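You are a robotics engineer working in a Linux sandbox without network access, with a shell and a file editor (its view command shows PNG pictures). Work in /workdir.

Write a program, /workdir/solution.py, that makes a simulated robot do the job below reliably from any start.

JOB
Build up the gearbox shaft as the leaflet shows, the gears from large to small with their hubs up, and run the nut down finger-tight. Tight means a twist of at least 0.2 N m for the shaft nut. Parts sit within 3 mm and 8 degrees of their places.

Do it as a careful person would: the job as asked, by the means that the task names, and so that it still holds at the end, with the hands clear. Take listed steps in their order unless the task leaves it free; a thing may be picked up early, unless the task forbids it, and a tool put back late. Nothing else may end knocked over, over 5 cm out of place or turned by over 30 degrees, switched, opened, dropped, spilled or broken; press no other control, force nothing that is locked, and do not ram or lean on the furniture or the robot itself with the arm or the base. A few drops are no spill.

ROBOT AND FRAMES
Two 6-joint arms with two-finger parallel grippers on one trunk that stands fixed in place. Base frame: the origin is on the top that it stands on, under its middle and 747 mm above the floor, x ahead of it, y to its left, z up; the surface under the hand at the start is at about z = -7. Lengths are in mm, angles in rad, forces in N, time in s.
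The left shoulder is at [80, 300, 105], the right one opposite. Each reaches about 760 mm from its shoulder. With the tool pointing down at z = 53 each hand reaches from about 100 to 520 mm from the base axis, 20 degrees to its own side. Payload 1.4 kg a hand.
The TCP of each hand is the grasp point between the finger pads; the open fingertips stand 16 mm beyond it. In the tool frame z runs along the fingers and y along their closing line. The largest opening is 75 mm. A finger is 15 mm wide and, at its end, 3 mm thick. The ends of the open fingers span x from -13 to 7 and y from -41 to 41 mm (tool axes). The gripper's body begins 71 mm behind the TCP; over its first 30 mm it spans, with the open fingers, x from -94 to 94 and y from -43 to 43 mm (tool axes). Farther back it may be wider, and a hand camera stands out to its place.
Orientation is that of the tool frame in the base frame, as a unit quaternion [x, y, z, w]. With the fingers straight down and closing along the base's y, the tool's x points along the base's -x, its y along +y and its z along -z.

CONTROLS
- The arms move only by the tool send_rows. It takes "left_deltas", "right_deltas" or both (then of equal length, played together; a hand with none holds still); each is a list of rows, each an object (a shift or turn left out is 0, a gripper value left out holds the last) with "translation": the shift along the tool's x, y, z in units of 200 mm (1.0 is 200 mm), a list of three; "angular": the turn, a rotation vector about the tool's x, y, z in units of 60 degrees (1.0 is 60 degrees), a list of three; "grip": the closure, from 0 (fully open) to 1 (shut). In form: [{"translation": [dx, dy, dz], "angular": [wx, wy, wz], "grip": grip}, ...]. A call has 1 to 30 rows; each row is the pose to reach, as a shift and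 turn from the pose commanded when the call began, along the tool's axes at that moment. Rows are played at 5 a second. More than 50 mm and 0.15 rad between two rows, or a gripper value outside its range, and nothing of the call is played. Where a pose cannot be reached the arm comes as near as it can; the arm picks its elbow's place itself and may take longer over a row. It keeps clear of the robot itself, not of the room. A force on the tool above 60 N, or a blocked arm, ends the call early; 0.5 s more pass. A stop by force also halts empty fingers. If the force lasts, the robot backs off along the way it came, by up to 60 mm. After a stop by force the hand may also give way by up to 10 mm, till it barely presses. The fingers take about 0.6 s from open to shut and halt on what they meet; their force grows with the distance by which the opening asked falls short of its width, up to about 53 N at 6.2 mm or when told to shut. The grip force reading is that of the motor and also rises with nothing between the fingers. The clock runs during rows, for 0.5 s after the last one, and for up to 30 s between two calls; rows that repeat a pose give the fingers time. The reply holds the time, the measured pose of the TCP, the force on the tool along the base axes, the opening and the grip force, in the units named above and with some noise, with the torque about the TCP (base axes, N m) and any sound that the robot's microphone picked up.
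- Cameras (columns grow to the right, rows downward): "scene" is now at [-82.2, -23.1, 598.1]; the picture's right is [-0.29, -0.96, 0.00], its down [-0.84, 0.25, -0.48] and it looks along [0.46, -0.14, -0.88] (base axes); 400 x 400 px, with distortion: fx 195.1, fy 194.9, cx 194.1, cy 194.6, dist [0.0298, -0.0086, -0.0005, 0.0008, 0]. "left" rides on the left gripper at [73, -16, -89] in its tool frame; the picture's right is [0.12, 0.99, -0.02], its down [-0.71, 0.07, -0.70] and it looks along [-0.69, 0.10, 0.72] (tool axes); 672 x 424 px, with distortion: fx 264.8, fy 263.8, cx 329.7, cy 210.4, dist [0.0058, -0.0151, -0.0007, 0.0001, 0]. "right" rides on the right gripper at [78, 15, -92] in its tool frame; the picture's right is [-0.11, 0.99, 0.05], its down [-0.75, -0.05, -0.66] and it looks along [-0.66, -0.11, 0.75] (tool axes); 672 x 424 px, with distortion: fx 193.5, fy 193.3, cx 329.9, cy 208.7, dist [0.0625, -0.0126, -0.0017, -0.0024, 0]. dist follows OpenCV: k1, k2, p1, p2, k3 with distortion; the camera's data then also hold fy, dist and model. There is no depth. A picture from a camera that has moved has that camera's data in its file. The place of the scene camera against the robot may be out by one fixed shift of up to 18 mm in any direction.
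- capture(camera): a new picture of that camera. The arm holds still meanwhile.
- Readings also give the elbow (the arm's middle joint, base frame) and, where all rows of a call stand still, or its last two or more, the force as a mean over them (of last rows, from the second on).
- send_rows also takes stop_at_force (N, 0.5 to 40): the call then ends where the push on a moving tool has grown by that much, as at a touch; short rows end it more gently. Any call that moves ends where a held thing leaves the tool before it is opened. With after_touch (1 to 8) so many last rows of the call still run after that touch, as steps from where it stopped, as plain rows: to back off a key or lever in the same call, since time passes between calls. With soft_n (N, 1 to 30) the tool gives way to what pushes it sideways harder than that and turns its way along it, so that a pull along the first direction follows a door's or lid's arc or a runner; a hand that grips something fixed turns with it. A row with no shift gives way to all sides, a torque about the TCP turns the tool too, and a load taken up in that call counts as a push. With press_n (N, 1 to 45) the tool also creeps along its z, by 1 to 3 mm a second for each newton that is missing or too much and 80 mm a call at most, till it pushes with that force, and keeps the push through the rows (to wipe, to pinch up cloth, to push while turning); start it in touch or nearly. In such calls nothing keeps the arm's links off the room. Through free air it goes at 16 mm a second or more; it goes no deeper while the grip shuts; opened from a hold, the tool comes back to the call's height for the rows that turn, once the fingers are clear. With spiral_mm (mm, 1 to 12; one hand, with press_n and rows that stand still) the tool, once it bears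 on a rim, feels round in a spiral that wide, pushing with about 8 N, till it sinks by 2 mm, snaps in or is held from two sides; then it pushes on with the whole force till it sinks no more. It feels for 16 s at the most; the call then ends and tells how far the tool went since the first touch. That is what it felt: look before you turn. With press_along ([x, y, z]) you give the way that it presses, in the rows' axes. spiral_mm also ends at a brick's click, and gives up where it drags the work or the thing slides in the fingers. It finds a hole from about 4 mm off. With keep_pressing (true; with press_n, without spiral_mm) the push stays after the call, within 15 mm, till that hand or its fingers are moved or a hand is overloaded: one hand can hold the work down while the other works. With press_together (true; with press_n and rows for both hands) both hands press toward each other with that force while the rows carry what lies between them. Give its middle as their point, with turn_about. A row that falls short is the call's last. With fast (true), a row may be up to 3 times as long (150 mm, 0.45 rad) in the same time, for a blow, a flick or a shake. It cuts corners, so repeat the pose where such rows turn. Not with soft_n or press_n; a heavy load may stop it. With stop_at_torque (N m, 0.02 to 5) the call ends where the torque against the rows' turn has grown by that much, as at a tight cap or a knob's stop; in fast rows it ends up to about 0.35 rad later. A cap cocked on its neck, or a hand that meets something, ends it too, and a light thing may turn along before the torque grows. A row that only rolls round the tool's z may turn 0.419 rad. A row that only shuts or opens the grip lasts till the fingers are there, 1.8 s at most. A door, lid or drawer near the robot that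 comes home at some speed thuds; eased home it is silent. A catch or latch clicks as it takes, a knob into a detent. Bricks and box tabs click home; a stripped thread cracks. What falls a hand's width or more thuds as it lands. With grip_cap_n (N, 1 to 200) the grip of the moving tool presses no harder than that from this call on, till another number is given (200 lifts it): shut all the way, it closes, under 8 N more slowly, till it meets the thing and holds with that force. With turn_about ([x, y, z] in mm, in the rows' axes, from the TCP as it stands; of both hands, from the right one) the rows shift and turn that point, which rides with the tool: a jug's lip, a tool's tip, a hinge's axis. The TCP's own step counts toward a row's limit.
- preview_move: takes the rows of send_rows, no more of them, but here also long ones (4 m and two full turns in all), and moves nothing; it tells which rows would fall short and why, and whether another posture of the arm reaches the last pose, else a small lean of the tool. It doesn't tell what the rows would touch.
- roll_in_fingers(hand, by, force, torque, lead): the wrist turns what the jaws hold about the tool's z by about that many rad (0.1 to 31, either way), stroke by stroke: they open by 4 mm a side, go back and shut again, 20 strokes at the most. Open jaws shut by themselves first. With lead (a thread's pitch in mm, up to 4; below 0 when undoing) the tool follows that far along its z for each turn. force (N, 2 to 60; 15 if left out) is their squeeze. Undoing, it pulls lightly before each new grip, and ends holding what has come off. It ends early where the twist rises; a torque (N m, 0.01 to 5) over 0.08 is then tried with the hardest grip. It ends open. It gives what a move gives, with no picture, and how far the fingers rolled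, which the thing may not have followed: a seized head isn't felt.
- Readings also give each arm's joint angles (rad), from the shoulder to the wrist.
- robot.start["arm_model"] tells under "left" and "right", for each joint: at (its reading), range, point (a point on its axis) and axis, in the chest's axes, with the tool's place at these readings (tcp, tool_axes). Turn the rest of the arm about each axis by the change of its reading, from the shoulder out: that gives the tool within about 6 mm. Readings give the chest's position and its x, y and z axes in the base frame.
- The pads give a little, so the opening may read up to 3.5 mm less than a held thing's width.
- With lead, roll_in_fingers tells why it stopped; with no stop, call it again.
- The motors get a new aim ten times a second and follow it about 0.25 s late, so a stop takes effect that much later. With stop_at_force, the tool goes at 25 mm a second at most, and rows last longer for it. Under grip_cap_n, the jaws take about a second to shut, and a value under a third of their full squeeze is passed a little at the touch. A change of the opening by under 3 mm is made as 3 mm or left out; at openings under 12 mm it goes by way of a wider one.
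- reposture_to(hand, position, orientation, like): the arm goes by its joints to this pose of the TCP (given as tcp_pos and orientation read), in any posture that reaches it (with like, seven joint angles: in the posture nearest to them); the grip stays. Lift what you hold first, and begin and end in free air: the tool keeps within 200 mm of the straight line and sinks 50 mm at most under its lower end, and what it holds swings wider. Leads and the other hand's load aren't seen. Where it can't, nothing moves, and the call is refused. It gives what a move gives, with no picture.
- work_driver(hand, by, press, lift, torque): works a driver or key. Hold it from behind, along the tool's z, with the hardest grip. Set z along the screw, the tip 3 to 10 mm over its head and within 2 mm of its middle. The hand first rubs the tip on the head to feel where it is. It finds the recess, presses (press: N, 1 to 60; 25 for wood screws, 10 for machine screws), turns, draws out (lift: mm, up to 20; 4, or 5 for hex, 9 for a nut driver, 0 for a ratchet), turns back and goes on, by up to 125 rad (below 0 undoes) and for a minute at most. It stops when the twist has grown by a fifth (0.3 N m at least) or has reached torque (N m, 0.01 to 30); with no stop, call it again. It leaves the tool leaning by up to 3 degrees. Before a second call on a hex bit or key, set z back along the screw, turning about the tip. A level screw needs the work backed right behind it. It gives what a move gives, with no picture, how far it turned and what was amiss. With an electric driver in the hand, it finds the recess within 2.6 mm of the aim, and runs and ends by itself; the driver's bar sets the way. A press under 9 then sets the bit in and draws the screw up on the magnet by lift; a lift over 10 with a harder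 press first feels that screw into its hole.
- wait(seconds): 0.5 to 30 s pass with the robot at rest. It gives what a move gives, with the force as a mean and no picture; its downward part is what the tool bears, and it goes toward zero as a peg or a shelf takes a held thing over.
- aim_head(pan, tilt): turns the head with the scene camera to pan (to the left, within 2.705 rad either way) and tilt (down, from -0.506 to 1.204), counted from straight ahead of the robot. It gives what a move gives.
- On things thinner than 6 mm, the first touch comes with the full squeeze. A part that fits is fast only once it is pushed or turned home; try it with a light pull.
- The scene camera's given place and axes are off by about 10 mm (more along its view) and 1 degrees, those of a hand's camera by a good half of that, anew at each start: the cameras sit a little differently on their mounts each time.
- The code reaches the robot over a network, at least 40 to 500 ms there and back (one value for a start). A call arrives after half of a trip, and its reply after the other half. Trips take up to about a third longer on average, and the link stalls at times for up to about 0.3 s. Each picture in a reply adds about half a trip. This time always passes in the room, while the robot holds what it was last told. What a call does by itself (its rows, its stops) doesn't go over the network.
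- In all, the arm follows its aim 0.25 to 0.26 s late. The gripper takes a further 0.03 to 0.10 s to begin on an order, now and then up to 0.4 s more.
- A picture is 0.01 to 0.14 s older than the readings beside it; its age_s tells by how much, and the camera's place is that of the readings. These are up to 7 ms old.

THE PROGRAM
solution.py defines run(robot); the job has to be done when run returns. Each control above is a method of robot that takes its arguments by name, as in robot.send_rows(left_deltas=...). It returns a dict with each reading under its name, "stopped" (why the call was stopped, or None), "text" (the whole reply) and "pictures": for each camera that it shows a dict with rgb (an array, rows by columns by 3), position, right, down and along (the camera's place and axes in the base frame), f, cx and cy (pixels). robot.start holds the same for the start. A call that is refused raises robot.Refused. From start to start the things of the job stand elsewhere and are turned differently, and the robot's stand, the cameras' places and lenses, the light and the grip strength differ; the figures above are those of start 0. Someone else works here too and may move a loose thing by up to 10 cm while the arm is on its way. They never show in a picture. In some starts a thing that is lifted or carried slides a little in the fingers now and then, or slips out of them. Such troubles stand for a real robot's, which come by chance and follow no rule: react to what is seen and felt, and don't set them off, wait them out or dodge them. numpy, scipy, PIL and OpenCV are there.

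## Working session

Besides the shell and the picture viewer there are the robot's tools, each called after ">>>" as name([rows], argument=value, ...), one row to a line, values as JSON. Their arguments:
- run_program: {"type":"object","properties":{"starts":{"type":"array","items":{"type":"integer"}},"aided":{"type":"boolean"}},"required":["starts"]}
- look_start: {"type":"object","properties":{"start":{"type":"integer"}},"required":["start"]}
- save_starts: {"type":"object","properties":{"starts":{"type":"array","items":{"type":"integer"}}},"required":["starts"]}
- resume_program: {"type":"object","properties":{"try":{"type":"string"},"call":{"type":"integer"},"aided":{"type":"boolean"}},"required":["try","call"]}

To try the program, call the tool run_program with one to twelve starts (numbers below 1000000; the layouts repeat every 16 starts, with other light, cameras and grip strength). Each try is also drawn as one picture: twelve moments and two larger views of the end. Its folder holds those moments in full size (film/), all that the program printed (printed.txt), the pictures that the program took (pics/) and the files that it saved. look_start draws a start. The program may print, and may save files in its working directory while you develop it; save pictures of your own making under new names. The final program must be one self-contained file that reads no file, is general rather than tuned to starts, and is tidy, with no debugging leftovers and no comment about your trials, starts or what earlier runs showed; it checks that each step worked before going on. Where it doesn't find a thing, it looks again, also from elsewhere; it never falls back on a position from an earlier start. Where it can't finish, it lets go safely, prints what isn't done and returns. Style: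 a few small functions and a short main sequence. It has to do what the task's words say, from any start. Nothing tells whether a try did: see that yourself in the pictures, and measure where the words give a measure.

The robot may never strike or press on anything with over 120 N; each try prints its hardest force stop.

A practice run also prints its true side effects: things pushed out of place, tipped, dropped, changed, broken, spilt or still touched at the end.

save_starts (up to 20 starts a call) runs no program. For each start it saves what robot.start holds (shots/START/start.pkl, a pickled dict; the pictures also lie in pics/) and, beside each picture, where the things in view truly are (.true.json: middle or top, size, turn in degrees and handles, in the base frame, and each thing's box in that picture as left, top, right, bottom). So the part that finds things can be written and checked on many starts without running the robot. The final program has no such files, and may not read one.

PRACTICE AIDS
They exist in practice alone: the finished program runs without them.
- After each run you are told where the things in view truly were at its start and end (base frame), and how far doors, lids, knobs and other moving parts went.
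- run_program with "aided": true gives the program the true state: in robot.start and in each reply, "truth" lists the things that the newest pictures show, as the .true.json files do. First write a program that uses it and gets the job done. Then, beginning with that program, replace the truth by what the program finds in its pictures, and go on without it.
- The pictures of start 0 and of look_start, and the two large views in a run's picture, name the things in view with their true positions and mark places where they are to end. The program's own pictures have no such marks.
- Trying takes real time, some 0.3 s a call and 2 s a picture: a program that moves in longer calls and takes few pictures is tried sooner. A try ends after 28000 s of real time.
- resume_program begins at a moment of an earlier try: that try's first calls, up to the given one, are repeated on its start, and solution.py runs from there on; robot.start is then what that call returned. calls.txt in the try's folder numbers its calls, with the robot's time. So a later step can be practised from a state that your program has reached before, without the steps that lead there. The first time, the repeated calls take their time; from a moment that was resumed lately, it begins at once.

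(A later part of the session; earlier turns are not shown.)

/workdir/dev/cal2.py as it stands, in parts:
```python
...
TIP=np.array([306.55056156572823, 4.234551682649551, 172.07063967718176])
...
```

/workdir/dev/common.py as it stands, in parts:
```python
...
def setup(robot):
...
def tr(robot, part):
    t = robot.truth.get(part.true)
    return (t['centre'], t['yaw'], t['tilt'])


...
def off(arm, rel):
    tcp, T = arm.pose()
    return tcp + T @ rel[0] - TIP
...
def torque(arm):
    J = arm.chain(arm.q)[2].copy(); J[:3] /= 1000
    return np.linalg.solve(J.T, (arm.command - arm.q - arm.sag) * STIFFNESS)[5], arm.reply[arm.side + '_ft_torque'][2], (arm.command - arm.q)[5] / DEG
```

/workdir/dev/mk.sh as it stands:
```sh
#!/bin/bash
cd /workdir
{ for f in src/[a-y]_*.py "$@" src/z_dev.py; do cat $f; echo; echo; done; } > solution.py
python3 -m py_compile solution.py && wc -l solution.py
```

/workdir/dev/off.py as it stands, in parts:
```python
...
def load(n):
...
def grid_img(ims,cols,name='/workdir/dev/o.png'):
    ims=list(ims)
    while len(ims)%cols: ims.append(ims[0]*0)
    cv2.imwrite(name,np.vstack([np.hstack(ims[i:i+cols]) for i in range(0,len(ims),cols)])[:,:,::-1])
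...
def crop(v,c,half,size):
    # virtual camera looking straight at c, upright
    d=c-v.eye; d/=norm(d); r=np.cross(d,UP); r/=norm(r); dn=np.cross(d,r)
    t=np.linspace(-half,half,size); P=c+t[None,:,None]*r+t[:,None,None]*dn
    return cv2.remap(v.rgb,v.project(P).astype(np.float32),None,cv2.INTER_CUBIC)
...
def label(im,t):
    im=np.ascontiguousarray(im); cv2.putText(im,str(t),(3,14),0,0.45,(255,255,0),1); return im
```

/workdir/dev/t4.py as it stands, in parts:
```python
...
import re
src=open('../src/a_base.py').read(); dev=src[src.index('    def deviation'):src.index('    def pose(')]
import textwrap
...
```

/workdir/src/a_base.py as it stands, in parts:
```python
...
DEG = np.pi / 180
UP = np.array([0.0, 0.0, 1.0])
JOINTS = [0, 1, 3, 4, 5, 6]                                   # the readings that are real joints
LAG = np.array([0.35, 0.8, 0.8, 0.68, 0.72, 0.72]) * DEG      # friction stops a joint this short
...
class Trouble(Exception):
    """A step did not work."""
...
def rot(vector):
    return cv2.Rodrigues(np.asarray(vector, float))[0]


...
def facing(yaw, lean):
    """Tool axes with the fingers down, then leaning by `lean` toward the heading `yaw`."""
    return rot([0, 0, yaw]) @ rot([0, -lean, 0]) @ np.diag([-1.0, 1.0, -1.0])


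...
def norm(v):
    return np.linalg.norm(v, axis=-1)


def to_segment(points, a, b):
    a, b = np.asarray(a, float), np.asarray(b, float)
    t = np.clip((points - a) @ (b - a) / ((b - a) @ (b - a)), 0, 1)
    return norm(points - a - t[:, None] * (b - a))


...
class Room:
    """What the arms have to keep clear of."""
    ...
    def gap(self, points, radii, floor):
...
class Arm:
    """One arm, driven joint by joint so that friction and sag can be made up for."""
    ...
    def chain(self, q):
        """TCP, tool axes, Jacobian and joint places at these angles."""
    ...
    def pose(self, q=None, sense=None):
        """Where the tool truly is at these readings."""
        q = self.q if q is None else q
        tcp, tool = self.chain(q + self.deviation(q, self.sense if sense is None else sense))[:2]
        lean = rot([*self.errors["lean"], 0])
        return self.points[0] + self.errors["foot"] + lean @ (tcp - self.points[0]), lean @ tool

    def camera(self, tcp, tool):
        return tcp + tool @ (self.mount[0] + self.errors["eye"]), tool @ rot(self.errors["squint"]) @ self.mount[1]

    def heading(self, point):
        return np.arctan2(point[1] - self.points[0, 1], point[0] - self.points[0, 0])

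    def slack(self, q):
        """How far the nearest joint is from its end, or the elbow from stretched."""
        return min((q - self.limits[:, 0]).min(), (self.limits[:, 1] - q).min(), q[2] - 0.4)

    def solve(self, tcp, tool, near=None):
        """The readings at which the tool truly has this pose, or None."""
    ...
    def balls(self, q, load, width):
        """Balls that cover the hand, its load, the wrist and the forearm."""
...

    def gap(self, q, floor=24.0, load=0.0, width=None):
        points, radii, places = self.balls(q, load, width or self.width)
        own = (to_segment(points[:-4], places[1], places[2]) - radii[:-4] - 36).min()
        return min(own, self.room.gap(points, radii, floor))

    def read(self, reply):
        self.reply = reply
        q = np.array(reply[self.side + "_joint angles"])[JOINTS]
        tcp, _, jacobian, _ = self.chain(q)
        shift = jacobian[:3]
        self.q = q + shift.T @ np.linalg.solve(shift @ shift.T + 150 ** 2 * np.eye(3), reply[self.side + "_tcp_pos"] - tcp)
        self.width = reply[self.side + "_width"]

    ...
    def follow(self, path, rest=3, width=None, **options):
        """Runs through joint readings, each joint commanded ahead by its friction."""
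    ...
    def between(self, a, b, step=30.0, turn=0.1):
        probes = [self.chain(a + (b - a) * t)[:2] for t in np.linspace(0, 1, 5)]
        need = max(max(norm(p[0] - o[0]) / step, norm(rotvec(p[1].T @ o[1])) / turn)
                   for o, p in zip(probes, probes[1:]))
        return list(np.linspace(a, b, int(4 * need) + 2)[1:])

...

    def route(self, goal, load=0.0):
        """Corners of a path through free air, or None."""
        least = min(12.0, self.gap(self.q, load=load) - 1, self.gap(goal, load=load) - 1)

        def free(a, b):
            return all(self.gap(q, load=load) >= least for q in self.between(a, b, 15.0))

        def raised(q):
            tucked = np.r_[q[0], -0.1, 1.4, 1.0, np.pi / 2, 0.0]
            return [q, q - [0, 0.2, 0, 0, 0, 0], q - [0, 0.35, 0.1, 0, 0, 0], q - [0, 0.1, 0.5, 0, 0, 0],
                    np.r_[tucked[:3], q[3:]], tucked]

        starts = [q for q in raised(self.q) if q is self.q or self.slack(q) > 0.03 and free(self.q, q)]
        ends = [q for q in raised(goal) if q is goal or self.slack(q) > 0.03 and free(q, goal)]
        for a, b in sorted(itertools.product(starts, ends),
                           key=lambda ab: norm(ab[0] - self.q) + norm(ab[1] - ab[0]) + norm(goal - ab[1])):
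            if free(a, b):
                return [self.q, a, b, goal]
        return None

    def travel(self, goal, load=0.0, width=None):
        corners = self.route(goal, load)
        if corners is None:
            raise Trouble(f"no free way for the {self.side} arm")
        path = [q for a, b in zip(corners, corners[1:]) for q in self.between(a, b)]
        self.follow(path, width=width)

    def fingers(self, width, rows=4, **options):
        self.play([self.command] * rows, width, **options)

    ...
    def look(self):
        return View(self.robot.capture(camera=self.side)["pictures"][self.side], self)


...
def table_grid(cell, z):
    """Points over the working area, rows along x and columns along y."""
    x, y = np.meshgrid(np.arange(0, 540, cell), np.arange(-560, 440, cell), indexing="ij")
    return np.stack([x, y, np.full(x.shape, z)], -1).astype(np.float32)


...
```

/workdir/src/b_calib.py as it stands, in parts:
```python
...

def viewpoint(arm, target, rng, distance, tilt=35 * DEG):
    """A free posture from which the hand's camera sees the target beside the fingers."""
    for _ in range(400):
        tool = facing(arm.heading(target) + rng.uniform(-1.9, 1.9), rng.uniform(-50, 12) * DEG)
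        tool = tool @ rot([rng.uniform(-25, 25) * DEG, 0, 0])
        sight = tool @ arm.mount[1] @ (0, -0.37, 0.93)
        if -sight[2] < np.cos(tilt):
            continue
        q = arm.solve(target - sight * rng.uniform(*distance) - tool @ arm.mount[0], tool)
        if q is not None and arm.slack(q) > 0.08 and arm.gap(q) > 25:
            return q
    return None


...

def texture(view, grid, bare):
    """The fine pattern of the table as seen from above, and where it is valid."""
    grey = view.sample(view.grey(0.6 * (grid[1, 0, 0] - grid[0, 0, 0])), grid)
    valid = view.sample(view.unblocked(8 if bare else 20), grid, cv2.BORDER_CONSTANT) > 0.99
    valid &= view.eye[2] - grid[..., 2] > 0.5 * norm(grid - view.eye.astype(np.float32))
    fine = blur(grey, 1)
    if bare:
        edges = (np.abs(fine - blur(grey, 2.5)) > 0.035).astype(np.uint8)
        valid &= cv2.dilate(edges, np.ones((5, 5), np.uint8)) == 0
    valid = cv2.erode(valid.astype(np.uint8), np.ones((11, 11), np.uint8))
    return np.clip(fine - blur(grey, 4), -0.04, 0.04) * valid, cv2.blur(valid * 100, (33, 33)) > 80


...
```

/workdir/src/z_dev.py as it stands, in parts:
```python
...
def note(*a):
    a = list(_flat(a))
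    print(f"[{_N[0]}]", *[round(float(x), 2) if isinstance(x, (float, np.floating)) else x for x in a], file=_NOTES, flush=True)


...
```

```bash
cd /workdir && cat > dev/n.sh <<'EOF'
#!/bin/bash
cat /workdir/runs/$(printf %03d $1)_*/notes.txt | tr -s ' ' | sed 's/\.0\([], ]\)/\1/g; s/\[ /[/g; s/ \]/]/g' | cut -c1-${2:-200}
EOF
chmod +x dev/n.sh; dev/n.sh 16; cat > dev/c.py <<'EOF'
# usage: c.py run cols half size x,y,z k k k : crops about a point
exec(open('/workdir/dev/off.py').read())
room,arms,views,log=load(sys.argv[1])
c=np.array(eval(sys.argv[5]),float) if sys.argv[5]!='tcp' else None
grid_img([label(crop(views[int(k)],c if c is not None else views[int(k)].tcp+views[int(k)].tool[:,2]*20,float(sys.argv[3]),int(sys.argv[4])),k) for k in sys.argv[6:]],int(sys.argv[2]))
EOF
python3 dev/c.py 16 5 30 260 tcp 1 2 3 4 5 6 7 8 9 14
```

```text
[0] resumed True /workdir/runs/016_start2
[2] plan 6.15 -80.0
[4] nut hover 0 [-0.35 -0.31 0.] 0.53
[7] down [-0.61 0.56 2.6] ( [231.89 60.52 15.44] [1.4 1.1 5.1] [0.26 0.98 1.38 -1.77 -0.85 -0.67] 35.2 ) 1
[8] shut ( [232.1 59.96 15.47] [1.9 0.6 7.2] [0.23 1.05 1.29 -1.54 -0.84 -0.62] 17.3 ) ( [223, 59, 3] 158 0 )
[10] lifted 2 ( [228.88 62.26 71.03] [-1.2 0.1 -2.8] [-0.26 -0.68 -1.74 0.92 -0.71 -0.55] 17.3 ) ( [220, 61, 59] 158 0 ) [1.63 0. 17.68] [0.75 -0.06 18.1] [2.92 -0.16 -21.37] 0.53
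[12] h 16 [1.39 2.12 -0.72] [0.07 0.27 -0.48 0.14 0.11 0.27] ( [301, 11, 192] -140 0 )
[13] h 6 [1.15 -0.99 -0.79] [0.06 -0.21 0.04 -0.04 0. 0.22] ( [300, 8, 183] -140 0 )
[14] look 3
[16] h 2 [0.2 -0.47 -1.41] ( [299, 9, 176] -140 0 ) 4
[18] h -2 [-0. -0.59 -1.64] ( [299, 9, 176] -140 0 ) 5
[20] h -6 [0.42 -0.39 -1.92] ( [299, 9, 176] -140 0 ) 6
[20] REL [0.7549534199753437, -0.055611708018839384, 18.099025233292913] [0.001118764600313302, -0.003602319792534855, 0.0006825135853667699, -0.000750120193409403, 2.955495367651037e-05, 0.0038301952
[21] back [3.94 -1.67 -1.51] ( [299, 9, 176] -137 0 ) ( 1.56 -1.08 6.62 )
[22] fwd [0.46 -3.95 -1.98] ( [299, 9, 176] 170 0 ) ( -0.78 0.09 -1.51 ) 19.5
[25] open [-1.44 1.09 -1.23] ( [299, 9, 176] 169 0 ) 7
[27] fwd [-1.21 0.64 -1.74] ( [299, 9, 175] 110 0 ) ( -0.65 0.11 -1.23 ) 19.5
[30] open [-0.7 2.33 -1.38] ( [299, 9, 175] 110 0 ) 8
[32] fwd [-1.37 0.61 -1.92] ( [299, 9, 175] 51 0 ) ( -0.52 0.07 -1 ) 19.5
[35] open [-0.16 1.95 -0.95] ( [299, 9, 175] 51 0 ) 9
[37] fwd [-1.18 0.24 -1.5] ( [299, 9, 175] -8 0 ) ( -0.57 0.09 -1.12 ) 19.5
[40] open [-0.05 1.53 -0.23] ( [299, 9, 175] -8 0 ) 10
[42] fwd [-1.08 0.02 -0.7] ( [299, 9, 174] -67 0 ) ( -0.62 0.11 -1.23 ) 19.2
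[45] open [-0.3 1.62 0.02] ( [299, 9, 174] -67 0 ) 11
[47] fwd [-1.04 0.28 -0.4] ( [299, 9, 174] -125 0 ) ( -0.66 0.06 -1.3 ) 19.2
[50] open [-0.33 1.48 0.92] ( [299, 9, 174] -126 0 ) 12
[52] fwd [-1.01 0.04 0.5] ( [299, 9, 174] 175 0 ) ( -0.55 0.11 -1 ) 19.2
[55] open [0. 1.82 1.96] ( [299, 9, 174] 175 0 ) 13
[57] fwd [-0.91 0.27 1.27] ( [299, 9, 174] 116 0 ) ( -0.57 0.12 -1.24 ) 18.9
[60] open [0.66 0.46 3.09] ( [299, 9, 174] 116 0 ) 14
[61] cpu 1.38 views 15
```

View /workdir/dev/o.png

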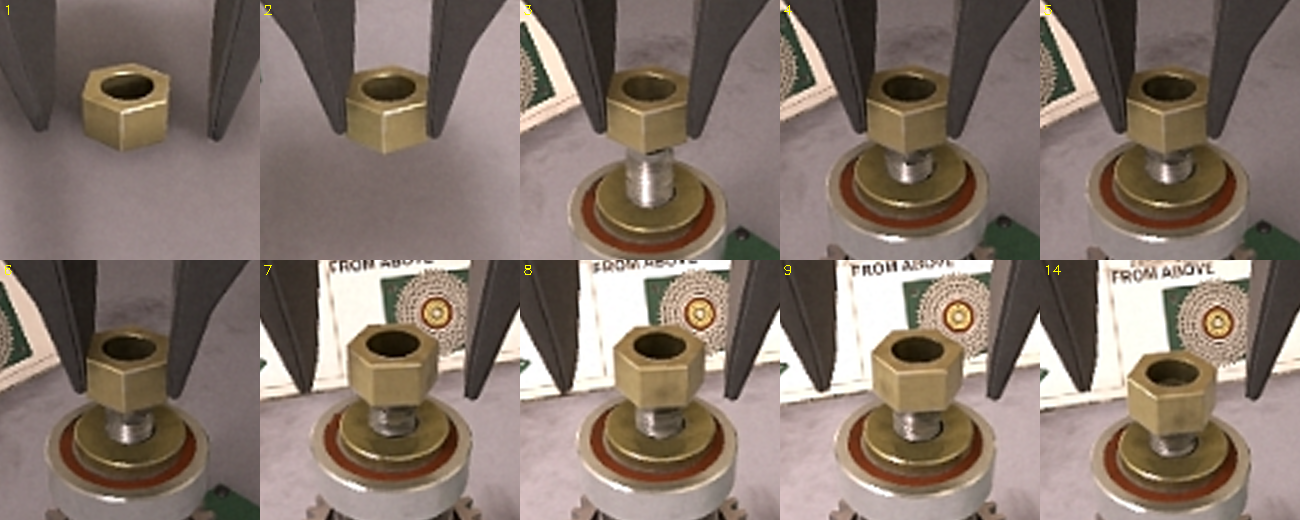

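```bash
cd /workdir && tail -2 runs/016_start2/calls.txt; cat > dev/e9.py <<'EOF'
def run(robot):
    room, (L, R), parts = setup(robot)
    part, arm, lean = parts[-1], L, 18 * DEG
    rel = (np.array([0.75, 0, 17.]),)
    tool = facing(arm.heading(TIP), lean)

    def turn(a, b, h, width, step=6, **o):
        path = [arm.solve(TIP + UP * h - T @ rel[0], T, arm.q) for T in [rot(UP * x * DEG) @ tool for x in np.linspace(a, b, int(abs(a - b) / step) + 1)]]
        arm.follow(path, width=width, **o)
    h = -4
    arm.fingers(34, 3)
    turn(30, 73, h, 34)
    for k in range(15):
        arm.fingers(0, 3)
        w = arm.width
        turn(73, -49, h, 0, stop_at_torque=0.3)
        note('fwd', off(arm, rel), tr(robot, part), torque(arm), w, arm.width, arm.reply['clock'])
        h -= 1.75 / 3
        arm.fingers(34, 3)
        turn(-49, 73, h, 34)
    note(arm.look().k)
    for k in range(8):
        arm.fingers(0, 3)
        for a in range(73, -48, -6):
            turn(a, a - 6, h, 0, 3)
            if torque(arm)[1] > 0.2:
                break
        note('fwd', a, off(arm, rel), tr(robot, part), torque(arm), arm.width)
        if torque(arm)[1] > 0.2:
            break
        h -= 1.75 / 3
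        arm.fingers(34, 3)
        turn(-49, 73, h, 34)
        note(arm.look().k)
    for a in range(a - 6, a - 36, -2):
        turn(a, a - 2, h, 0, 1)
        note('tight', a, tr(robot, part), torque(arm), arm.width)
EOF
dev/mk.sh dev/cal2.py dev/common.py dev/e9.py
```

```text
326 739.0 s capture
327 740.5 s send_rows
871 solution.py
```

>>> resume_program(try="016_start2", call=327, aided=true)

```text
start 2: the program ran to its end; ended at 744 s after 6 calls; force stops 0; side effects: the hand isn't clear of gs washer; picture: runs/017_start2/film.png
truly, at the start (base frame, mm): large ball bearing middle [117.0, -35.0, 5.0], turned -84.0 degrees; large gear middle [432.0, 218.0, 8.0], turned -47.0 degrees; medium splined gear middle [219.0, -21.0, 8.0], turned -143.0 degrees; brass selector sleeve middle [361.0, 57.0, 6.0], turned -5.0 degrees; medium plain gear middle [276.0, 192.0, 8.0], turned -69.0 degrees; small gear middle [408.0, -137.0, 8.0], turned 125.0 degrees; black spacer middle [214.0, -206.0, 5.0], turned 64.0 degrees; small ball bearing middle [371.0, -285.0, 4.0], turned 76.0 degrees; shaft washer middle [275.0, -96.0, 18.0], turned -90.0 degrees; shaft nut middle [223.0, 59.0, 3.0], turned 158.0 degrees; toothed steel plate middle [410.0, 423.0, 18.0], turned -74.0 degrees; toothed steel plate middle [293.0, 422.0, 18.0], turned -90.0 degrees; clutch spring middle [408.0, 530.0, 24.0], turned -83.0 degrees; knurled spring nut middle [307.0, 533.0, 19.0], turned -104.0 degrees; clutch spring middle [362.0, 560.0, 24.0], turned -93.0 degrees; brass thrust button middle [459.0, 572.0, 12.0], turned -90.0 degrees
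truly, at the end (base frame, mm): large gear middle [299.0, 9.0, 49.0], turned -89.0 degrees; medium splined gear middle [299.0, 9.0, 68.0], turned -88.0 degrees; medium plain gear middle [299.0, 9.0, 102.0], turned -86.0 degrees; small gear middle [300.0, 9.0, 121.0], turned 153.0 degrees; black spacer middle [300.0, 9.0, 137.0], turned 115.0 degrees; small ball bearing middle [299.0, 9.0, 149.0], turned 117.0 degrees; shaft washer middle [299.0, 9.0, 157.0], turned -82.0 degrees; shaft nut middle [299.0, 9.0, 174.0], turned 132.0 degrees; gear stack leaflet middle [632.0, 23.0, 125.0], turned -89.0 degrees
CRASH , in follow
    moved = np.abs(q - last) > 0.1 * DEG
                   ~~^~~~~~
TypeError: unsupported operand type(s) for -: 'NoneType' and 'float'
```

```bash
cd /workdir && cat > dev/t.py <<'EOF'
exec(open('/workdir/dev/off.py').read())
room,arms,views,log=load(12)
for R,s in ((arms['right'],1),(arms['left'],-1)):
  for r in (250,300,350,390,420):
    out=[]
    for l in (10,15,20,25,30,35,40):
        ok=[]
        for y in range(-115,116,5):
            T=facing(s*np.arctan2(.714,.7)+y*DEG,l*DEG)
            ok.append(R.solve(np.array([60+r*.7,s*(-300+r*.714),172])-T@[0,0,17],T) is not None)
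        lab=ndimage.label(ok)[0]; out.append(int((lab==lab[23]).sum()*5-5) if lab[23] else 0)
    print(R.side,r,out)
EOF
python3 dev/t.py; sed -i 's/L, 18 \* DEG/L, 28 * DEG/; s/    turn(30, 73, h, 34)/    arm.follow(arm.line(TIP + UP * h - rot(UP * 30 * DEG) @ tool @ rel[0], rot(UP * 30 * DEG) @ tool)); turn(30, 60, h, 34)/; s/73/60/g; s/-49/-62/g; s/-48/-61/' dev/e9.py; dev/mk.sh dev/cal2.py dev/common.py dev/e9.py
```

```text
right 250 [120, 130, 140, 140, 140, 140, 130]
right 300 [110, 130, 140, 140, 140, 140, 140]
right 350 [60, 110, 130, 135, 140, 140, 140]
right 390 [0, 80, 110, 120, 130, 135, 140]
right 420 [0, 0, 90, 110, 120, 130, 130]
left 250 [70, 110, 120, 125, 130, 130, 125]
left 300 [60, 110, 120, 130, 130, 135, 135]
left 350 [0, 90, 110, 125, 130, 130, 135]
left 390 [0, 40, 95, 110, 120, 130, 130]
left 420 [0, 0, 70, 100, 110, 120, 130]
871 solution.py
```

```bash
cd /workdir && cat > dev/e9.py <<'EOF'
def run(robot):
    room, (L, R), parts = setup(robot)
    part, arm, lean = parts[-1], L, 22 * DEG
    rel = (np.array([0.75, 0, 17.]),)
    tool = facing(arm.heading(TIP), lean)

    def turn(a, b, h, width, step=6, **o):
        path = [arm.solve(TIP + UP * h - T @ rel[0], T, arm.q) for T in [rot(UP * x * DEG) @ tool for x in np.linspace(a, b, int(abs(a - b) / step) + 1)]]
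        arm.follow(path, width=width, **o)
    h = -4
    arm.fingers(34, 3)
    turn(31, 31, h, 34)
    for k in range(30):
        arm.fingers(0, 2)
        w = arm.width
        turn(31, -30, h, 0, stop_at_torque=0.3)
        if k % 3 == 0: note('fwd', off(arm, rel), tr(robot, part), torque(arm), w, arm.width, arm.reply['clock'])
        h -= 1.75 / 6
        arm.fingers(34, 2)
        turn(-30, 31, h, 34)
    note(arm.look().k)
    for k in range(12):
        arm.fingers(0, 3)
        for a in range(30, -29, -6):
            turn(a, a - 6, h, 0, 3)
            if torque(arm)[1] > 0.2:
                break
        note('fwd', a, off(arm, rel), tr(robot, part), torque(arm), arm.width)
        if torque(arm)[1] > 0.2:
            break
        h -= 1.75 / 6
        arm.fingers(34, 3)
        turn(-30, 31, h, 34)
        note(arm.look().k)
    for a in range(a - 6, a - 30, -2):
        turn(a, a - 2, h, 0, 1)
        note('tight', a, tr(robot, part), torque(arm), arm.width)
EOF
dev/mk.sh dev/cal2.py dev/common.py dev/e9.py
```

```text
871 solution.py
```

>>> resume_program(try="016_start2", call=327, aided=true)

```text
start 2: the program ran to its end; ended at 997 s after 102 calls; force stops 0; side effects: gs nut is still touched; picture: runs/018_start2/film.png
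truly, at the start (base frame, mm): large ball bearing middle [117.0, -35.0, 5.0], turned -84.0 degrees; large gear middle [432.0, 218.0, 8.0], turned -47.0 degrees; medium splined gear middle [219.0, -21.0, 8.0], turned -143.0 degrees; brass selector sleeve middle [361.0, 57.0, 6.0], turned -5.0 degrees; medium plain gear middle [276.0, 192.0, 8.0], turned -69.0 degrees; small gear middle [408.0, -137.0, 8.0], turned 125.0 degrees; black spacer middle [214.0, -206.0, 5.0], turned 64.0 degrees; small ball bearing middle [371.0, -285.0, 4.0], turned 76.0 degrees; shaft washer middle [275.0, -96.0, 18.0], turned -90.0 degrees; shaft nut middle [223.0, 59.0, 3.0], turned 158.0 degrees; toothed steel plate middle [410.0, 423.0, 18.0], turned -74.0 degrees; toothed steel plate middle [293.0, 422.0, 18.0], turned -90.0 degrees; clutch spring middle [408.0, 530.0, 24.0], turned -83.0 degrees; knurled spring nut middle [307.0, 533.0, 19.0], turned -104.0 degrees; clutch spring middle [362.0, 560.0, 24.0], turned -93.0 degrees; brass thrust button middle [459.0, 572.0, 12.0], turned -90.0 degrees
truly, at the end (base frame, mm): large gear middle [299.0, 9.0, 49.0], turned -89.0 degrees; medium splined gear middle [299.0, 9.0, 68.0], turned -88.0 degrees; medium plain gear middle [299.0, 9.0, 102.0], turned -86.0 degrees; small gear middle [300.0, 8.0, 121.0], turned 152.0 degrees; black spacer middle [300.0, 9.0, 137.0], turned 129.0 degrees; small ball bearing middle [299.0, 9.0, 149.0], turned 133.0 degrees; shaft washer middle [299.0, 9.0, 157.0], turned -150.0 degrees; shaft nut middle [299.0, 9.0, 167.0], turned -166.0 degrees; gear stack leaflet middle [632.0, 23.0, 125.0], turned -89.0 degrees; toothed steel plate middle [293.0, 422.0, 18.0], turned -90.0 degrees
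CRASH n_path>.Trouble: the left arm stopped: stopped in row 14 (left hand): the torque grew by the amount asked; the commanded pose is now the measured one
```

```bash
cd /workdir && dev/n.sh 18 300 | head -20; python3 - <<'EOF'
import pickle
D=pickle.load(open('/workdir/runs/018_start2/log.pkl','rb'))
for n,k,r in D['log'][-28:]:
    t=[x for x in r['truth'] if x['name']=='shaft nut'][0]; w=[x for x in r['truth'] if x['name']=='shaft washer'][0]
    print(n[:4],len(k),r['left_tcp_pos'],r['left_contact_force'],r['left_ft_torque'],r['left_width'],t['yaw'],t['centre'][2],w['yaw'])
EOF
```

```text
[0] resumed True /workdir/runs/018_start2
[6] fwd [0.07 0.21 -7.36] ( [299, 9, 173] 70 0 ) ( -0.46 0.09 -0.36 ) 17.3 17 752.4
[18] fwd [-0.3 0.77 -6.71] ( [299, 9, 173] -110 0 ) ( -0.67 0.11 -1.05 ) 17.3 17.3 783.3
[30] fwd [-0.53 0.77 -7.62] ( [299, 9, 172] 71 0 ) ( -0.9 0.12 -1.29 ) 17.3 17 815.6
[42] fwd [-0.62 0.49 -8.3] ( [299, 9, 171] -110 0 ) ( -0.68 0.18 -1.05 ) 17.3 17.3 848.6
[54] fwd [-0.48 0.77 -10.35] ( [299, 9, 170] 70 0 ) ( -0.63 0.07 -1.05 ) 17.3 17 880.7
[66] fwd [-0.4 0.72 -11.22] ( [299, 9, 169] -110 0 ) ( -0.71 0.08 -1.05 ) 17.3 17.3 912.1
[78] fwd [-0.4 -0.09 -11.03] ( [299, 9, 168] 70 0 ) ( -0.72 0.08 -0.88 ) 17.3 17.3 944.7
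[90] fwd [-0.41 0.26 -11.85] ( [299, 9, 168] -110 0 ) ( -0.83 0.06 -1.27 ) 17.3 17.3 976.9
[98] REPLY send_rows ['clock: 996.4', "left joints allow a turn about the tool's z of: [1.571, -2.618]", 'stopped in row 14 (left hand): the torque grew by the amount asked; the commanded pose is now the measured one']
[99] Traceback (most recent call last):
 File "solution.py", line 860, in run
 _run(Spy(robot))
 ~~~~^^^^^^^^^^^^
 File "solution.py", line 766, in run
 turn(31, -30, h, 0, stop_at_torque=0.3)
 ~~~~^^^^^^^^^^^^^^^^^^^^^^^^^^^^^^^^^^^
 File "solution.py", line 759, in turn
 arm.follow(path, width=width, **o)
 ~~~~~~~~~~^^^^^^^^^^^^^^^^^^^^^^^^
send 0 [301.8, 24.2, 175.3] [-2.6, 6.2, -4.5] [-0.09, -0.02, -0.1] 34.2 -170.0 169.0 -82.0
send 0 [301.5, 22.6, 174.9] [-2.5, 4.1, -0.4] [-0.09, 0.05, -0.07] 17.3 -169.0 169.0 -82.0
send 1 [306.5, 25.7, 174.0] [-4.9, 3.5, -0.5] [0.01, 0.14, 0.12] 17.3 130.0 169.0 -82.0
send 0 [306.0, 26.3, 174.1] [-4.1, 3.2, -3.8] [0.0, -0.09, 0.07] 34.2 130.0 169.0 -82.0
send 0 [302.7, 24.7, 175.5] [-2.5, 5.4, -4.4] [-0.07, 0.04, -0.07] 34.2 130.0 169.0 -82.0
send 0 [302.3, 22.6, 175.2] [-2.9, 5.6, -0.3] [-0.1, 0.05, -0.07] 17.3 131.0 169.0 -82.0
send 1 [306.5, 24.9, 174.6] [-4.3, 2.4, 1.1] [0.05, 0.03, 0.08] 17.3 70.0 168.0 -82.0
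send 0 [305.7, 25.5, 174.0] [-4.5, 4.2, -2.9] [-0.02, -0.06, 0.06] 34.2 70.0 168.0 -82.0
send 0 [301.5, 24.3, 173.9] [-3.5, 6.0, -4.7] [-0.08, 0.01, -0.06] 34.2 70.0 168.0 -82.0
send 0 [300.9, 22.9, 174.4] [-1.5, 3.3, 0.9] [-0.07, 0.03, -0.04] 17.3 70.0 168.0 -84.0
send 1 [306.3, 26.2, 173.5] [-4.6, 2.7, 0.0] [0.08, 0.08, 0.12] 17.3 10.0 168.0 -98.0
send 0 [306.0, 26.9, 173.5] [-5.4, 3.1, -4.7] [-0.02, -0.05, 0.07] 34.2 10.0 168.0 -98.0
send 0 [303.1, 24.0, 174.7] [-4.2, 5.2, -3.8] [-0.06, 0.02, -0.07] 34.2 10.0 168.0 -98.0
send 0 [302.2, 22.3, 174.4] [-2.3, 3.9, -0.5] [-0.14, 0.04, -0.09] 17.3 11.0 168.0 -98.0
send 1 [306.6, 24.6, 173.2] [-4.4, 3.7, -0.3] [0.22, 0.25, 0.15] 17.3 -50.0 168.0 -99.0
send 0 [305.4, 25.4, 173.1] [-4.2, 3.4, -4.2] [0.01, -0.02, 0.04] 34.2 -50.0 168.0 -99.0
send 0 [302.9, 24.6, 173.1] [-3.1, 5.8, -4.1] [-0.06, 0.01, -0.07] 34.2 -50.0 168.0 -99.0
send 0 [301.7, 22.6, 174.7] [-2.5, 3.5, 0.3] [-0.31, -0.19, -0.08] 17.3 -50.0 168.0 -102.0
send 1 [306.5, 25.2, 173.7] [-4.6, 4.0, -0.3] [-0.03, -0.02, 0.06] 17.3 -110.0 168.0 -102.0
send 0 [306.2, 25.0, 173.7] [-4.4, 2.8, -3.0] [-0.05, -0.05, 0.06] 34.2 -110.0 168.0 -102.0
send 0 [301.7, 24.9, 172.5] [-3.3, 5.6, -3.6] [-0.07, 0.01, -0.05] 34.2 -110.0 168.0 -101.0
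send 0 [300.7, 23.6, 174.1] [-2.3, 2.4, -0.4] [0.53, 0.17, -0.04] 17.3 -110.0 168.0 -99.0
send 1 [306.1, 26.7, 173.5] [-4.4, 3.6, 1.3] [0.11, 0.12, 0.11] 17.3 -170.0 167.0 -109.0
send 0 [305.7, 25.3, 172.4] [-4.9, 3.9, -3.9] [-0.05, -0.01, 0.08] 34.2 -170.0 167.0 -108.0
send 0 [302.9, 23.8, 172.3] [-2.3, 3.8, -3.5] [-0.03, 0.01, -0.08] 34.2 -170.0 167.0 -105.0
send 0 [302.6, 22.5, 172.4] [-1.3, 3.2, 0.5] [-0.06, 0.04, -0.06] 25.0 -170.0 167.0 -104.0
send 1 [306.7, 21.5, 173.5] [1.0, -0.6, -0.3] [0.08, 0.14, -0.07] 17.3 -166.0 167.0 -150.0
repo 4 [306.6, 21.4, 173.5] [-0.2, -0.8, 0.1] [0.04, 0.11, 0.0] 17.3 -166.0 167.0 -150.0
```

```bash
cd /workdir && tail -5 runs/018_start2/calls.txt; sed -i 's/h = -4$/h = -5.5/; s/for k in range(30)/for k in range(5)/; s/, stop_at_torque=0.3//; s/if k % 3 == 0: //' dev/e9.py; dev/mk.sh dev/cal2.py dev/common.py dev/e9.py
```

```text
425 988.3 s send_rows
426 991.9 s send_rows
427 993.1 s send_rows
428 996.4 s send_rows
429 997.2 s reposture_to
871 solution.py
```

>>> resume_program(try="018_start2", call=426, aided=true)

```text
start 2: the program ran to its end; ended at 1271 s after 154 calls; force stops 0; side effects: gs nut is still touched; picture: runs/019_start2/film.png
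truly, at the start (base frame, mm): large ball bearing middle [117.0, -35.0, 5.0], turned -84.0 degrees; large gear middle [432.0, 218.0, 8.0], turned -47.0 degrees; medium splined gear middle [219.0, -21.0, 8.0], turned -143.0 degrees; brass selector sleeve middle [361.0, 57.0, 6.0], turned -5.0 degrees; medium plain gear middle [276.0, 192.0, 8.0], turned -69.0 degrees; small gear middle [408.0, -137.0, 8.0], turned 125.0 degrees; black spacer middle [214.0, -206.0, 5.0], turned 64.0 degrees; small ball bearing middle [371.0, -285.0, 4.0], turned 76.0 degrees; shaft washer middle [275.0, -96.0, 18.0], turned -90.0 degrees; shaft nut middle [223.0, 59.0, 3.0], turned 158.0 degrees; toothed steel plate middle [410.0, 423.0, 18.0], turned -74.0 degrees; toothed steel plate middle [293.0, 422.0, 18.0], turned -90.0 degrees; clutch spring middle [408.0, 530.0, 24.0], turned -83.0 degrees; knurled spring nut middle [307.0, 533.0, 19.0], turned -104.0 degrees; clutch spring middle [362.0, 560.0, 24.0], turned -93.0 degrees; brass thrust button middle [459.0, 572.0, 12.0], turned -90.0 degrees
truly, at the end (base frame, mm): large gear middle [299.0, 9.0, 49.0], turned -89.0 degrees; medium splined gear middle [299.0, 9.0, 68.0], turned -88.0 degrees; medium plain gear middle [299.0, 9.0, 102.0], turned -86.0 degrees; small gear middle [300.0, 9.0, 121.0], turned 152.0 degrees; black spacer middle [299.0, 8.0, 137.0], turned 114.0 degrees; small ball bearing middle [299.0, 8.0, 149.0], turned 117.0 degrees; shaft washer middle [300.0, 8.0, 157.0], turned -106.0 degrees; shaft nut middle [299.0, 9.0, 164.0], turned 106.0 degrees; gear stack leaflet middle [632.0, 23.0, 125.0], turned -89.0 degrees; toothed steel plate middle [293.0, 422.0, 18.0], turned -90.0 degrees
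```

```bash
cd /workdir && dev/n.sh 19 300 | grep -v '^\[[0-9]*\] [0-9]*$'; python3 dev/c.py 19 5 30 260 tcp 0 2 4 6 7
```

```text
[0] resumed True /workdir/runs/019_start2
[6] fwd [-0.77 1.51 -8.9] ( [299, 9, 167] 130 0 ) ( -0.67 0.12 -1.17 ) 17.3 17.3 1001.6
[10] fwd [-0.37 0.39 -7.55] ( [299, 9, 167] 70 0 ) ( -0.69 0.11 -0.99 ) 17.3 17 1011.0
[14] fwd [-0.49 0.84 -7.34] ( [299, 9, 167] 11 0 ) ( -0.85 0.09 -1.28 ) 17 17 1020.6
[18] fwd [-0.38 1.05 -8.54] ( [299, 9, 166] -49 0 ) ( -0.72 0.07 -1.16 ) 17 17 1030.0
[22] fwd [-0.29 0.34 -9.14] ( [299, 9, 166] -109 0 ) ( -0.66 0.1 -0.99 ) 17 17 1039.4
[36] fwd -24 [-0.23 1.04 -9.11] ( [299, 9, 166] -169 0 ) ( -0.64 0.05 -0.81 ) 17.0
[50] fwd -24 [-0.37 0.44 -9.19] ( [299, 9, 165] 131 0 ) ( -0.76 0.09 -0.99 ) 17.0
[64] fwd -24 [-0.46 1.15 -9.12] ( [299, 9, 165] 71 0 ) ( -0.81 0.14 -1.15 ) 17.0
[78] fwd -24 [-0.45 1. -9.49] ( [299, 9, 165] 11 0 ) ( -0.69 0.1 -0.87 ) 17.0
[92] fwd -24 [-0.19 0.64 -8.99] ( [299, 9, 165] -49 0 ) ( -0.67 0.09 -0.87 ) 17.0
[106] fwd -24 [-0.35 0.83 -9.77] ( [299, 9, 164] -109 0 ) ( -0.67 0.07 -1.1 ) 17.0
[120] fwd -24 [-0.4 0.95 -10.02] ( [299, 9, 164] -169 0 ) ( -0.75 0.09 -1.16 ) 17.0
[134] fwd -24 [-0.41 1.11 -10.16] ( [299, 9, 164] 132 0 ) ( -0.78 0.17 -1.5 ) 17.0
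[139] fwd 30 [-0.13 -0.81 -10.58] ( [299, 9, 164] 127 0 ) ( -0.83 0.32 -2.25 ) 17.0
[140] tight 24 ( [299, 9, 164] 125 0 ) ( -0.91 0.33 -2.5 ) 17.0
[141] tight 22 ( [299, 9, 164] 123 0 ) ( -0.73 0.39 -2.4 ) 17.0
[142] tight 20 ( [299, 9, 164] 121 0 ) ( -0.9 0.43 -2.93 ) 17.0
[143] tight 18 ( [299, 9, 164] 120 0 ) ( -1.02 0.51 -3.44 ) 17.0
[144] tight 16 ( [299, 9, 164] 118 0 ) ( -0.87 0.51 -3.33 ) 17.0
[145] tight 14 ( [299, 9, 164] 116 0 ) ( -0.91 0.57 -3.56 ) 17.0
[146] tight 12 ( [299, 9, 164] 114 0 ) ( -0.98 0.62 -3.95 ) 17.0
[147] tight 10 ( [299, 9, 164] 113 0 ) ( -1 0.67 -4.06 ) 17.0
[148] tight 8 ( [299, 9, 164] 111 0 ) ( -0.92 0.74 -4.16 ) 17.0
[149] tight 6 ( [299, 9, 164] 109 0 ) ( -0.83 0.68 -4.33 ) 17.0
[150] tight 4 ( [299, 9, 164] 108 0 ) ( -0.88 0.74 -4.55 ) 17.0
[151] tight 2 ( [299, 9, 164] 106 0 ) ( -0.9 0.78 -4.7 ) 17.0
[151] cpu 1.69 views 9
```

View /workdir/dev/o.png

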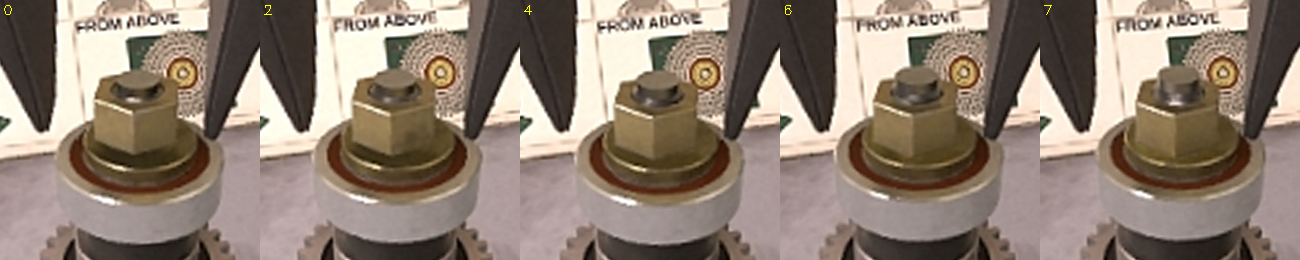

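```bash
cd /workdir && tail -1 runs/019_start2/calls.txt; python3 - <<'EOF'
s=open('/workdir/dev/e9.py').read()
s=s[:s.index('    h = -5.5')]+'''    h = -9.5
    for k in range(2):
        arm.fingers(34, 10)
        note('open', tr(robot, part))
        a0 = 0 if k == 0 else 30
        turn(0 if k == 0 else -30, a0, h, 34)
        arm.fingers(0, 3)
        for a in range(a0, -30, -6):
            turn(a, a - 6, h, 0, 3)
            note('tight', a, tr(robot, part), torque(arm), arm.width)
    arm.fingers(34, 10)
    note('open', tr(robot, part))
'''
open('/workdir/dev/e10.py','w').write(s)
EOF
dev/mk.sh dev/cal2.py dev/common.py dev/e10.py
```

```text
580 1270.8 s send_rows
855 solution.py
```

>>> resume_program(try="019_start2", call=580, aided=true)

```text
start 2: the program ran to its end; ended at 1318 s after 27 calls; force stops 0; side effects: the hand isn't clear of gs bearing top; picture: runs/020_start2/film.png
truly, at the start (base frame, mm): large ball bearing middle [117.0, -35.0, 5.0], turned -84.0 degrees; large gear middle [432.0, 218.0, 8.0], turned -47.0 degrees; medium splined gear middle [219.0, -21.0, 8.0], turned -143.0 degrees; brass selector sleeve middle [361.0, 57.0, 6.0], turned -5.0 degrees; medium plain gear middle [276.0, 192.0, 8.0], turned -69.0 degrees; small gear middle [408.0, -137.0, 8.0], turned 125.0 degrees; black spacer middle [214.0, -206.0, 5.0], turned 64.0 degrees; small ball bearing middle [371.0, -285.0, 4.0], turned 76.0 degrees; shaft washer middle [275.0, -96.0, 18.0], turned -90.0 degrees; shaft nut middle [223.0, 59.0, 3.0], turned 158.0 degrees; toothed steel plate middle [410.0, 423.0, 18.0], turned -74.0 degrees; toothed steel plate middle [293.0, 422.0, 18.0], turned -90.0 degrees; clutch spring middle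 [408.0, 530.0, 24.0], turned -83.0 degrees; knurled spring nut middle [307.0, 533.0, 19.0], turned -104.0 degrees; clutch spring middle [362.0, 560.0, 24.0], turned -93.0 degrees; brass thrust button middle [459.0, 572.0, 12.0], turned -90.0 degrees
truly, at the end (base frame, mm): large gear middle [299.0, 9.0, 49.0], turned -89.0 degrees; medium splined gear middle [299.0, 9.0, 68.0], turned -88.0 degrees; brass selector sleeve middle [300.0, 9.0, 85.0], turned 89.0 degrees; medium plain gear middle [299.0, 9.0, 102.0], turned -86.0 degrees; small gear middle [300.0, 9.0, 121.0], turned 152.0 degrees; black spacer middle [299.0, 8.0, 137.0], turned 114.0 degrees; small ball bearing middle [299.0, 8.0, 149.0], turned 116.0 degrees; shaft washer middle [300.0, 8.0, 157.0], turned -107.0 degrees; shaft nut middle [299.0, 9.0, 164.0], turned 88.0 degrees; gear stack leaflet middle [632.0, 23.0, 125.0], turned -89.0 degrees; toothed steel plate middle [293.0, 422.0, 18.0], turned -90.0 degrees
```

```bash
cd /workdir && dev/n.sh 20 200
```

```text
[0] resumed True /workdir/runs/020_start2
[3] open ( [299, 9, 164] 106 0 )
[6] tight 0 ( [299, 9, 164] 104 0 ) ( -1.08 0.89 -5.42 ) 17.6
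[7] tight -6 ( [299, 9, 164] 99 0 ) ( -1.3 0.99 -6.21 ) 17.9
[8] tight -12 ( [299, 9, 164] 95 0 ) ( -1.55 1.17 -6.98 ) 17.9
[9] tight -18 ( [299, 9, 164] 92 0 ) ( -1.84 1.22 -7.84 ) 18.2
[10] tight -24 ( [299, 9, 164] 91 0 ) ( -1.77 1.22 -7.45 ) 18.9
[11] open ( [299, 9, 164] 91 0 )
[14] tight 30 ( [299, 9, 164] 91 0 ) ( -1.78 1.05 -6.26 ) 19.5
[15] tight 24 ( [299, 9, 164] 90 0 ) ( -1.46 0.99 -5.96 ) 19.8
[16] tight 18 ( [299, 9, 164] 90 0 ) ( -1.27 0.92 -5.56 ) 19.8
[17] tight 12 ( [299, 9, 164] 90 0 ) ( -1.16 0.81 -5.13 ) 19.5
[18] tight 6 ( [299, 9, 164] 89 0 ) ( -0.87 0.67 -4.13 ) 18.9
[19] tight 0 ( [299, 9, 164] 89 0 ) ( -0.66 0.53 -3.3 ) 18.2
[20] tight -6 ( [299, 9, 164] 89 0 ) ( -0.68 0.46 -3 ) 17.3
[21] tight -12 ( [299, 9, 164] 89 0 ) ( -1.43 1.03 -6.18 ) 17.0
[22] tight -18 ( [299, 9, 164] 89 0 ) ( -1.84 1.36 -7.73 ) 17.9
[23] tight -24 ( [299, 9, 164] 88 0 ) ( -1.93 1.29 -7.68 ) 18.6
[24] open ( [299, 9, 164] 88 0 )
[24] cpu 0.31 views 0
```

```bash
cd /workdir && python3 - <<'EOF'
s=open('src/a_base.py').read()
a=s.index('    def gap(self, q'); b=s.index('    def read(')
s=s[:a]+'''    def gap(self, q, floor=24.0, load=0.0, width=None):
        """Least distance to the room, to the own upper arm and to where the other arm parks."""
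        points, radii, places = self.balls(q, load, width or self.width)
        own = (to_segment(points[:-4], places[1], places[2]) - radii[:-4] - 36).min()
        other = (points[:, 1] * np.sign(self.points[0, 1]) + 230 - radii).min()
        return min(own, other, self.room.gap(points, radii, floor))

'''+s[b:]
a=s.index('    def route('); b=s.index('    def travel(')
s=s[:a]+'''    def route(self, goal, load=0.0):
        """Corners of a path through free air, or None. It may be tight only near its ends."""
        ends = [(self.chain(q)[0], self.gap(q, load=load) - 2) for q in (self.q, goal)]

        def clear(q):
            tcp = self.chain(q)[0]
            return self.gap(q, load=load) >= min(18, *(gap + 0.1 * norm(tcp - end) for end, gap in ends))

        def free(a, b):
            return self.slack(b) > 0.03 and clear(b) and all(map(clear, self.between(a, b, 15.0, 0.15)))

        def exits(q):
            tucked = np.r_[q[0], -0.1, 1.4, 1.0, np.pi / 2, 0.0]
            ways = [q - [aside, *lift, 0, 0, 0] for aside in (0, -0.2, 0.2) for lift in ((0.2, 0), (0.4, 0.1), (0.1, 0.5), (0.4, -0.3))]
            return [q] + [way for way in ways + [np.r_[tucked[:3], q[3:]], tucked] if free(q, way)]

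        if free(self.q, goal):
            return [self.q, goal]
        for a, b in sorted(itertools.product(exits(self.q), exits(goal)),
                           key=lambda ab: norm(ab[0] - self.q) + norm(ab[1] - ab[0]) + norm(goal - ab[1])):
            if free(a, b):
                return [self.q, a, b, goal]
        return None

'''+s[b:]
open('src/a_base.py','w').write(s)
s=open('src/b_calib.py').read()
a=s.index('def viewpoint('); b=s.index('def texture(')
s=s[:a]+'''def viewpoint(arm, target, distance):
    """A free posture from which the hand's camera sees the target beside the fingers, or None."""
    for _ in range(40):
        tool = facing(arm.heading(target) + RANDOM.uniform(-1.9, 1.9), RANDOM.uniform(-50, 20) * DEG)
        tool = tool @ rot([RANDOM.uniform(-25, 25) * DEG, 0, 0])
        sight = tool @ arm.mount[1] @ (0, -0.37, 0.93)
        if -sight[2] < np.cos(42 * DEG):
            continue
        q = arm.solve(target - sight * RANDOM.uniform(*distance) - tool @ arm.mount[0], tool)
        if q is not None and arm.slack(q) > 0.08 and arm.gap(q) > 25:
            return q
    return None


def coverage(arm, q, spots):
    """How well the hand's camera sees each spot from this posture, from 0 to 1."""
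    eye, frame = arm.camera(*arm.pose(q))
    local, far = (spots - eye) @ frame, norm(spots - eye)
    x, y = np.abs(local[:, 0]) / np.maximum(local[:, 2], 1), local[:, 1] / np.maximum(local[:, 2], 1)
    inside = (x < 1.1) & (np.abs(y) < 0.7) & (y < x - 0.3) & (eye[2] - spots[:, 2] > 0.6 * far)
    return inside * np.minimum(1, 230 / far) ** 2


def survey(arm, spots, count, distance=(190, 290)):
    """Pictures from varied postures that together show all the spots as often as they can."""
    todo, seen, views = [], np.zeros(len(spots)), []
    for _ in range(count):
        wanted = 0.6 ** seen
        targets = spots[RANDOM.choice(len(spots), 8, p=wanted / wanted.sum())]
        options = [q for q in (viewpoint(arm, target, distance) for target in targets) if q is not None]
        if options:
            todo.append(max(options, key=lambda q: coverage(arm, q, spots) @ wanted))
            seen += coverage(arm, todo[-1], spots)
    while todo:
        q = todo.pop(int(np.argmin([norm(q - arm.q) for q in todo])))
        try:
            arm.travel(q, width=4)
            views.append(arm.look())
        except Trouble:
            continue
    return views


def share(arm):
    """The spots of the table that this arm looks after."""
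    spots = table_grid(25, arm.room.table + 10).reshape(-1, 3)
    x, y = spots[:, 0], spots[:, 1]
    free = np.all([norm(spots[:, :2] - post[:2]) > post[2] + 10 for post in Room().posts.values()], 0)
    return spots[free & (x > 20) & (x < 500) & (y > -490) & (y < 340) & (y * np.sign(arm.points[0, 1]) > -70)]


'''+s[b:]
open('src/b_calib.py','w').write(s)
s=open('src/a_base.py').read()
s=s.replace('JOINTS = [0','RANDOM = np.random.default_rng(0)\nJOINTS = [0',1)
open('src/a_base.py','w').write(s)
EOF
cat > dev/t.py <<'EOF'
exec(open('/workdir/dev/off.py').read())
room,arms,views,log=load(14)
room.back=455; room.posts['shaft']=(306,4,45,175); room.posts['p']=(320,-100,45,175)
g=table_grid(5,5); tot=np.zeros(g.shape[:2])
def travel(self,q,**k):
    t=time.time(); r=self.route(q)
    if r is None: print('no route'); raise Trouble()
    self.q=q
Arm.travel=travel; Arm.look=lambda s:s.q
for a,n in zip((arms['left'],arms['right']),(18,22)):
    a.width=4;a.q=np.r_[0.0, -0.1, 1.5, 1.1, np.pi / 2, 0.0]
    t=time.time(); Q=survey(a,share(a),n); print(time.time()-t,len(Q),np.std(Q,0))
    for q in Q: tot+=coverage(a,q,g.reshape(-1,3)).reshape(tot.shape)
print(np.round(tot[100:0:-8,180:10:-8]).astype(int))
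EOF
python3 dev/t.py; cat dev/t4.py | head -40
```

```text
no route
7.13408899307251 17 [0.27 0.27 0.32 0.14 0.27 0.95]
10.917064905166626 22 [0.5  0.3  0.36 0.18 0.32 0.87]
[[ 2  2  1  2  2  2  3  3  4  3  3  2  2  2  1  1  1  2  2  2  1  1]
 [ 3  3  3  3  4  4  5  4  5  4  4  4  2  2  2  2  2  2  4  2  1  1]
 [ 2  3  4  4  5  6  6  5  5  6  5  4  4  3  4  3  3  4  4  3  3  2]
 [ 2  2  4  4  3  5  7  5  7  7  6  5  5  5  4  5  4  4  5  3  3  2]
 [ 2  3  4  7  6  6  4  6  9 10  9  7  4  5  4  5  4  3  4  5  3  2]
 [ 3  4  5  6  6  5  6  7 10  7  9  8  5  5  3  4  5  3  4  3  2  2]
 [ 2  3  5  6  6  6  8  8  7  9  9  7  6  3  4  4  3  2  1  3  2  1]
 [ 2  3  6  8  7  5  5  8  8  8  7  8  7  7  5  4  3  3  2  4  3  2]
 [ 1  3  5  5  7  6  6  7  8  7  6  6  7  7  6  5  3  2  3  3  2  2]
 [ 1  2  5  6  7  8  9  9  7  7  6  6  9  8  6  5  4  5  4  3  2  1]
 [ 0  0  3  4  4  5  6  8  8  7  5  5  6  7  7  5  4  4  4  2  1  0]
 [ 0  0  1  2  2  3  5  5  6  4  4  4  3  3  3  3  3  3  2  0  0  0]
 [ 0  0  0  0  0  2  4  3  2  3  2  2  2  1  2  1  1  2  0  0  0  0]]
from off import *
room,arms,views,log=load(10)
vs=views[:41]+views[61:73]+views[92:]; A=list(arms.values())
pairs,rays=match_texture(vs,room.table,1,5,True)
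import re
src=open('../src/a_base.py').read(); dev=src[src.index('    def deviation'):src.index('    def pose(')]
import textwrap
def misses(x):
    values = iter(x)
    for arm in A: arm.errors = {name: size * [next(values) for _ in size] for name, size in ERRORS.items()}
    room.table = 15 * next(values) - 5
    for view in vs: view.place()
    eyes = np.array([view.eye for view in vs])[pairs]
    sights = np.einsum("nkij,nkj->nki", np.array([view.frame for view in vs])[pairs], rays)
    lengths = (room.table - eyes[..., 2:]) / sights[..., 2:]
    spots = (eyes + sights * lengths)[..., :2]
    return (spots[:, 0] - spots[:, 1]) / lengths.mean(1)

ERRORS['drag']=np.full(6,.15*DEG)
for a in A: a.errors['drag']=np.zeros(6)
x0=np.r_[np.concatenate([a.errors[n]/s for a in A for n,s in ERRORS.items()]),(room.table+5)/15]
for w,com in ((.08,-35),(.03,-35),(.08,-44),(.03,-44),(.15,-44),(.08,-55),(.03,-55)):
    d={}; exec(textwrap.dedent(dev).replace('np.tanh((torque - 0.07 * sense) / 0.05)',f'np.tanh(torque/{w})-e["drag"]*sense').replace('-35',str(com)),globals(),d); Arm.deviation=d['deviation']; x=x0
    for l in (2,1,1):
        wt=.3/np.hypot(.5*l,norm(misses(x)))[:,None]; x=newton_step(lambda y:np.r_[(misses(y)*wt).ravel(),y],x)
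    e=norm(misses(x)); print(w,com,np.percentile(e,[50,90]),*[a.errors[k]/DEG for k in ('play','drag','flex') for a in A])
```

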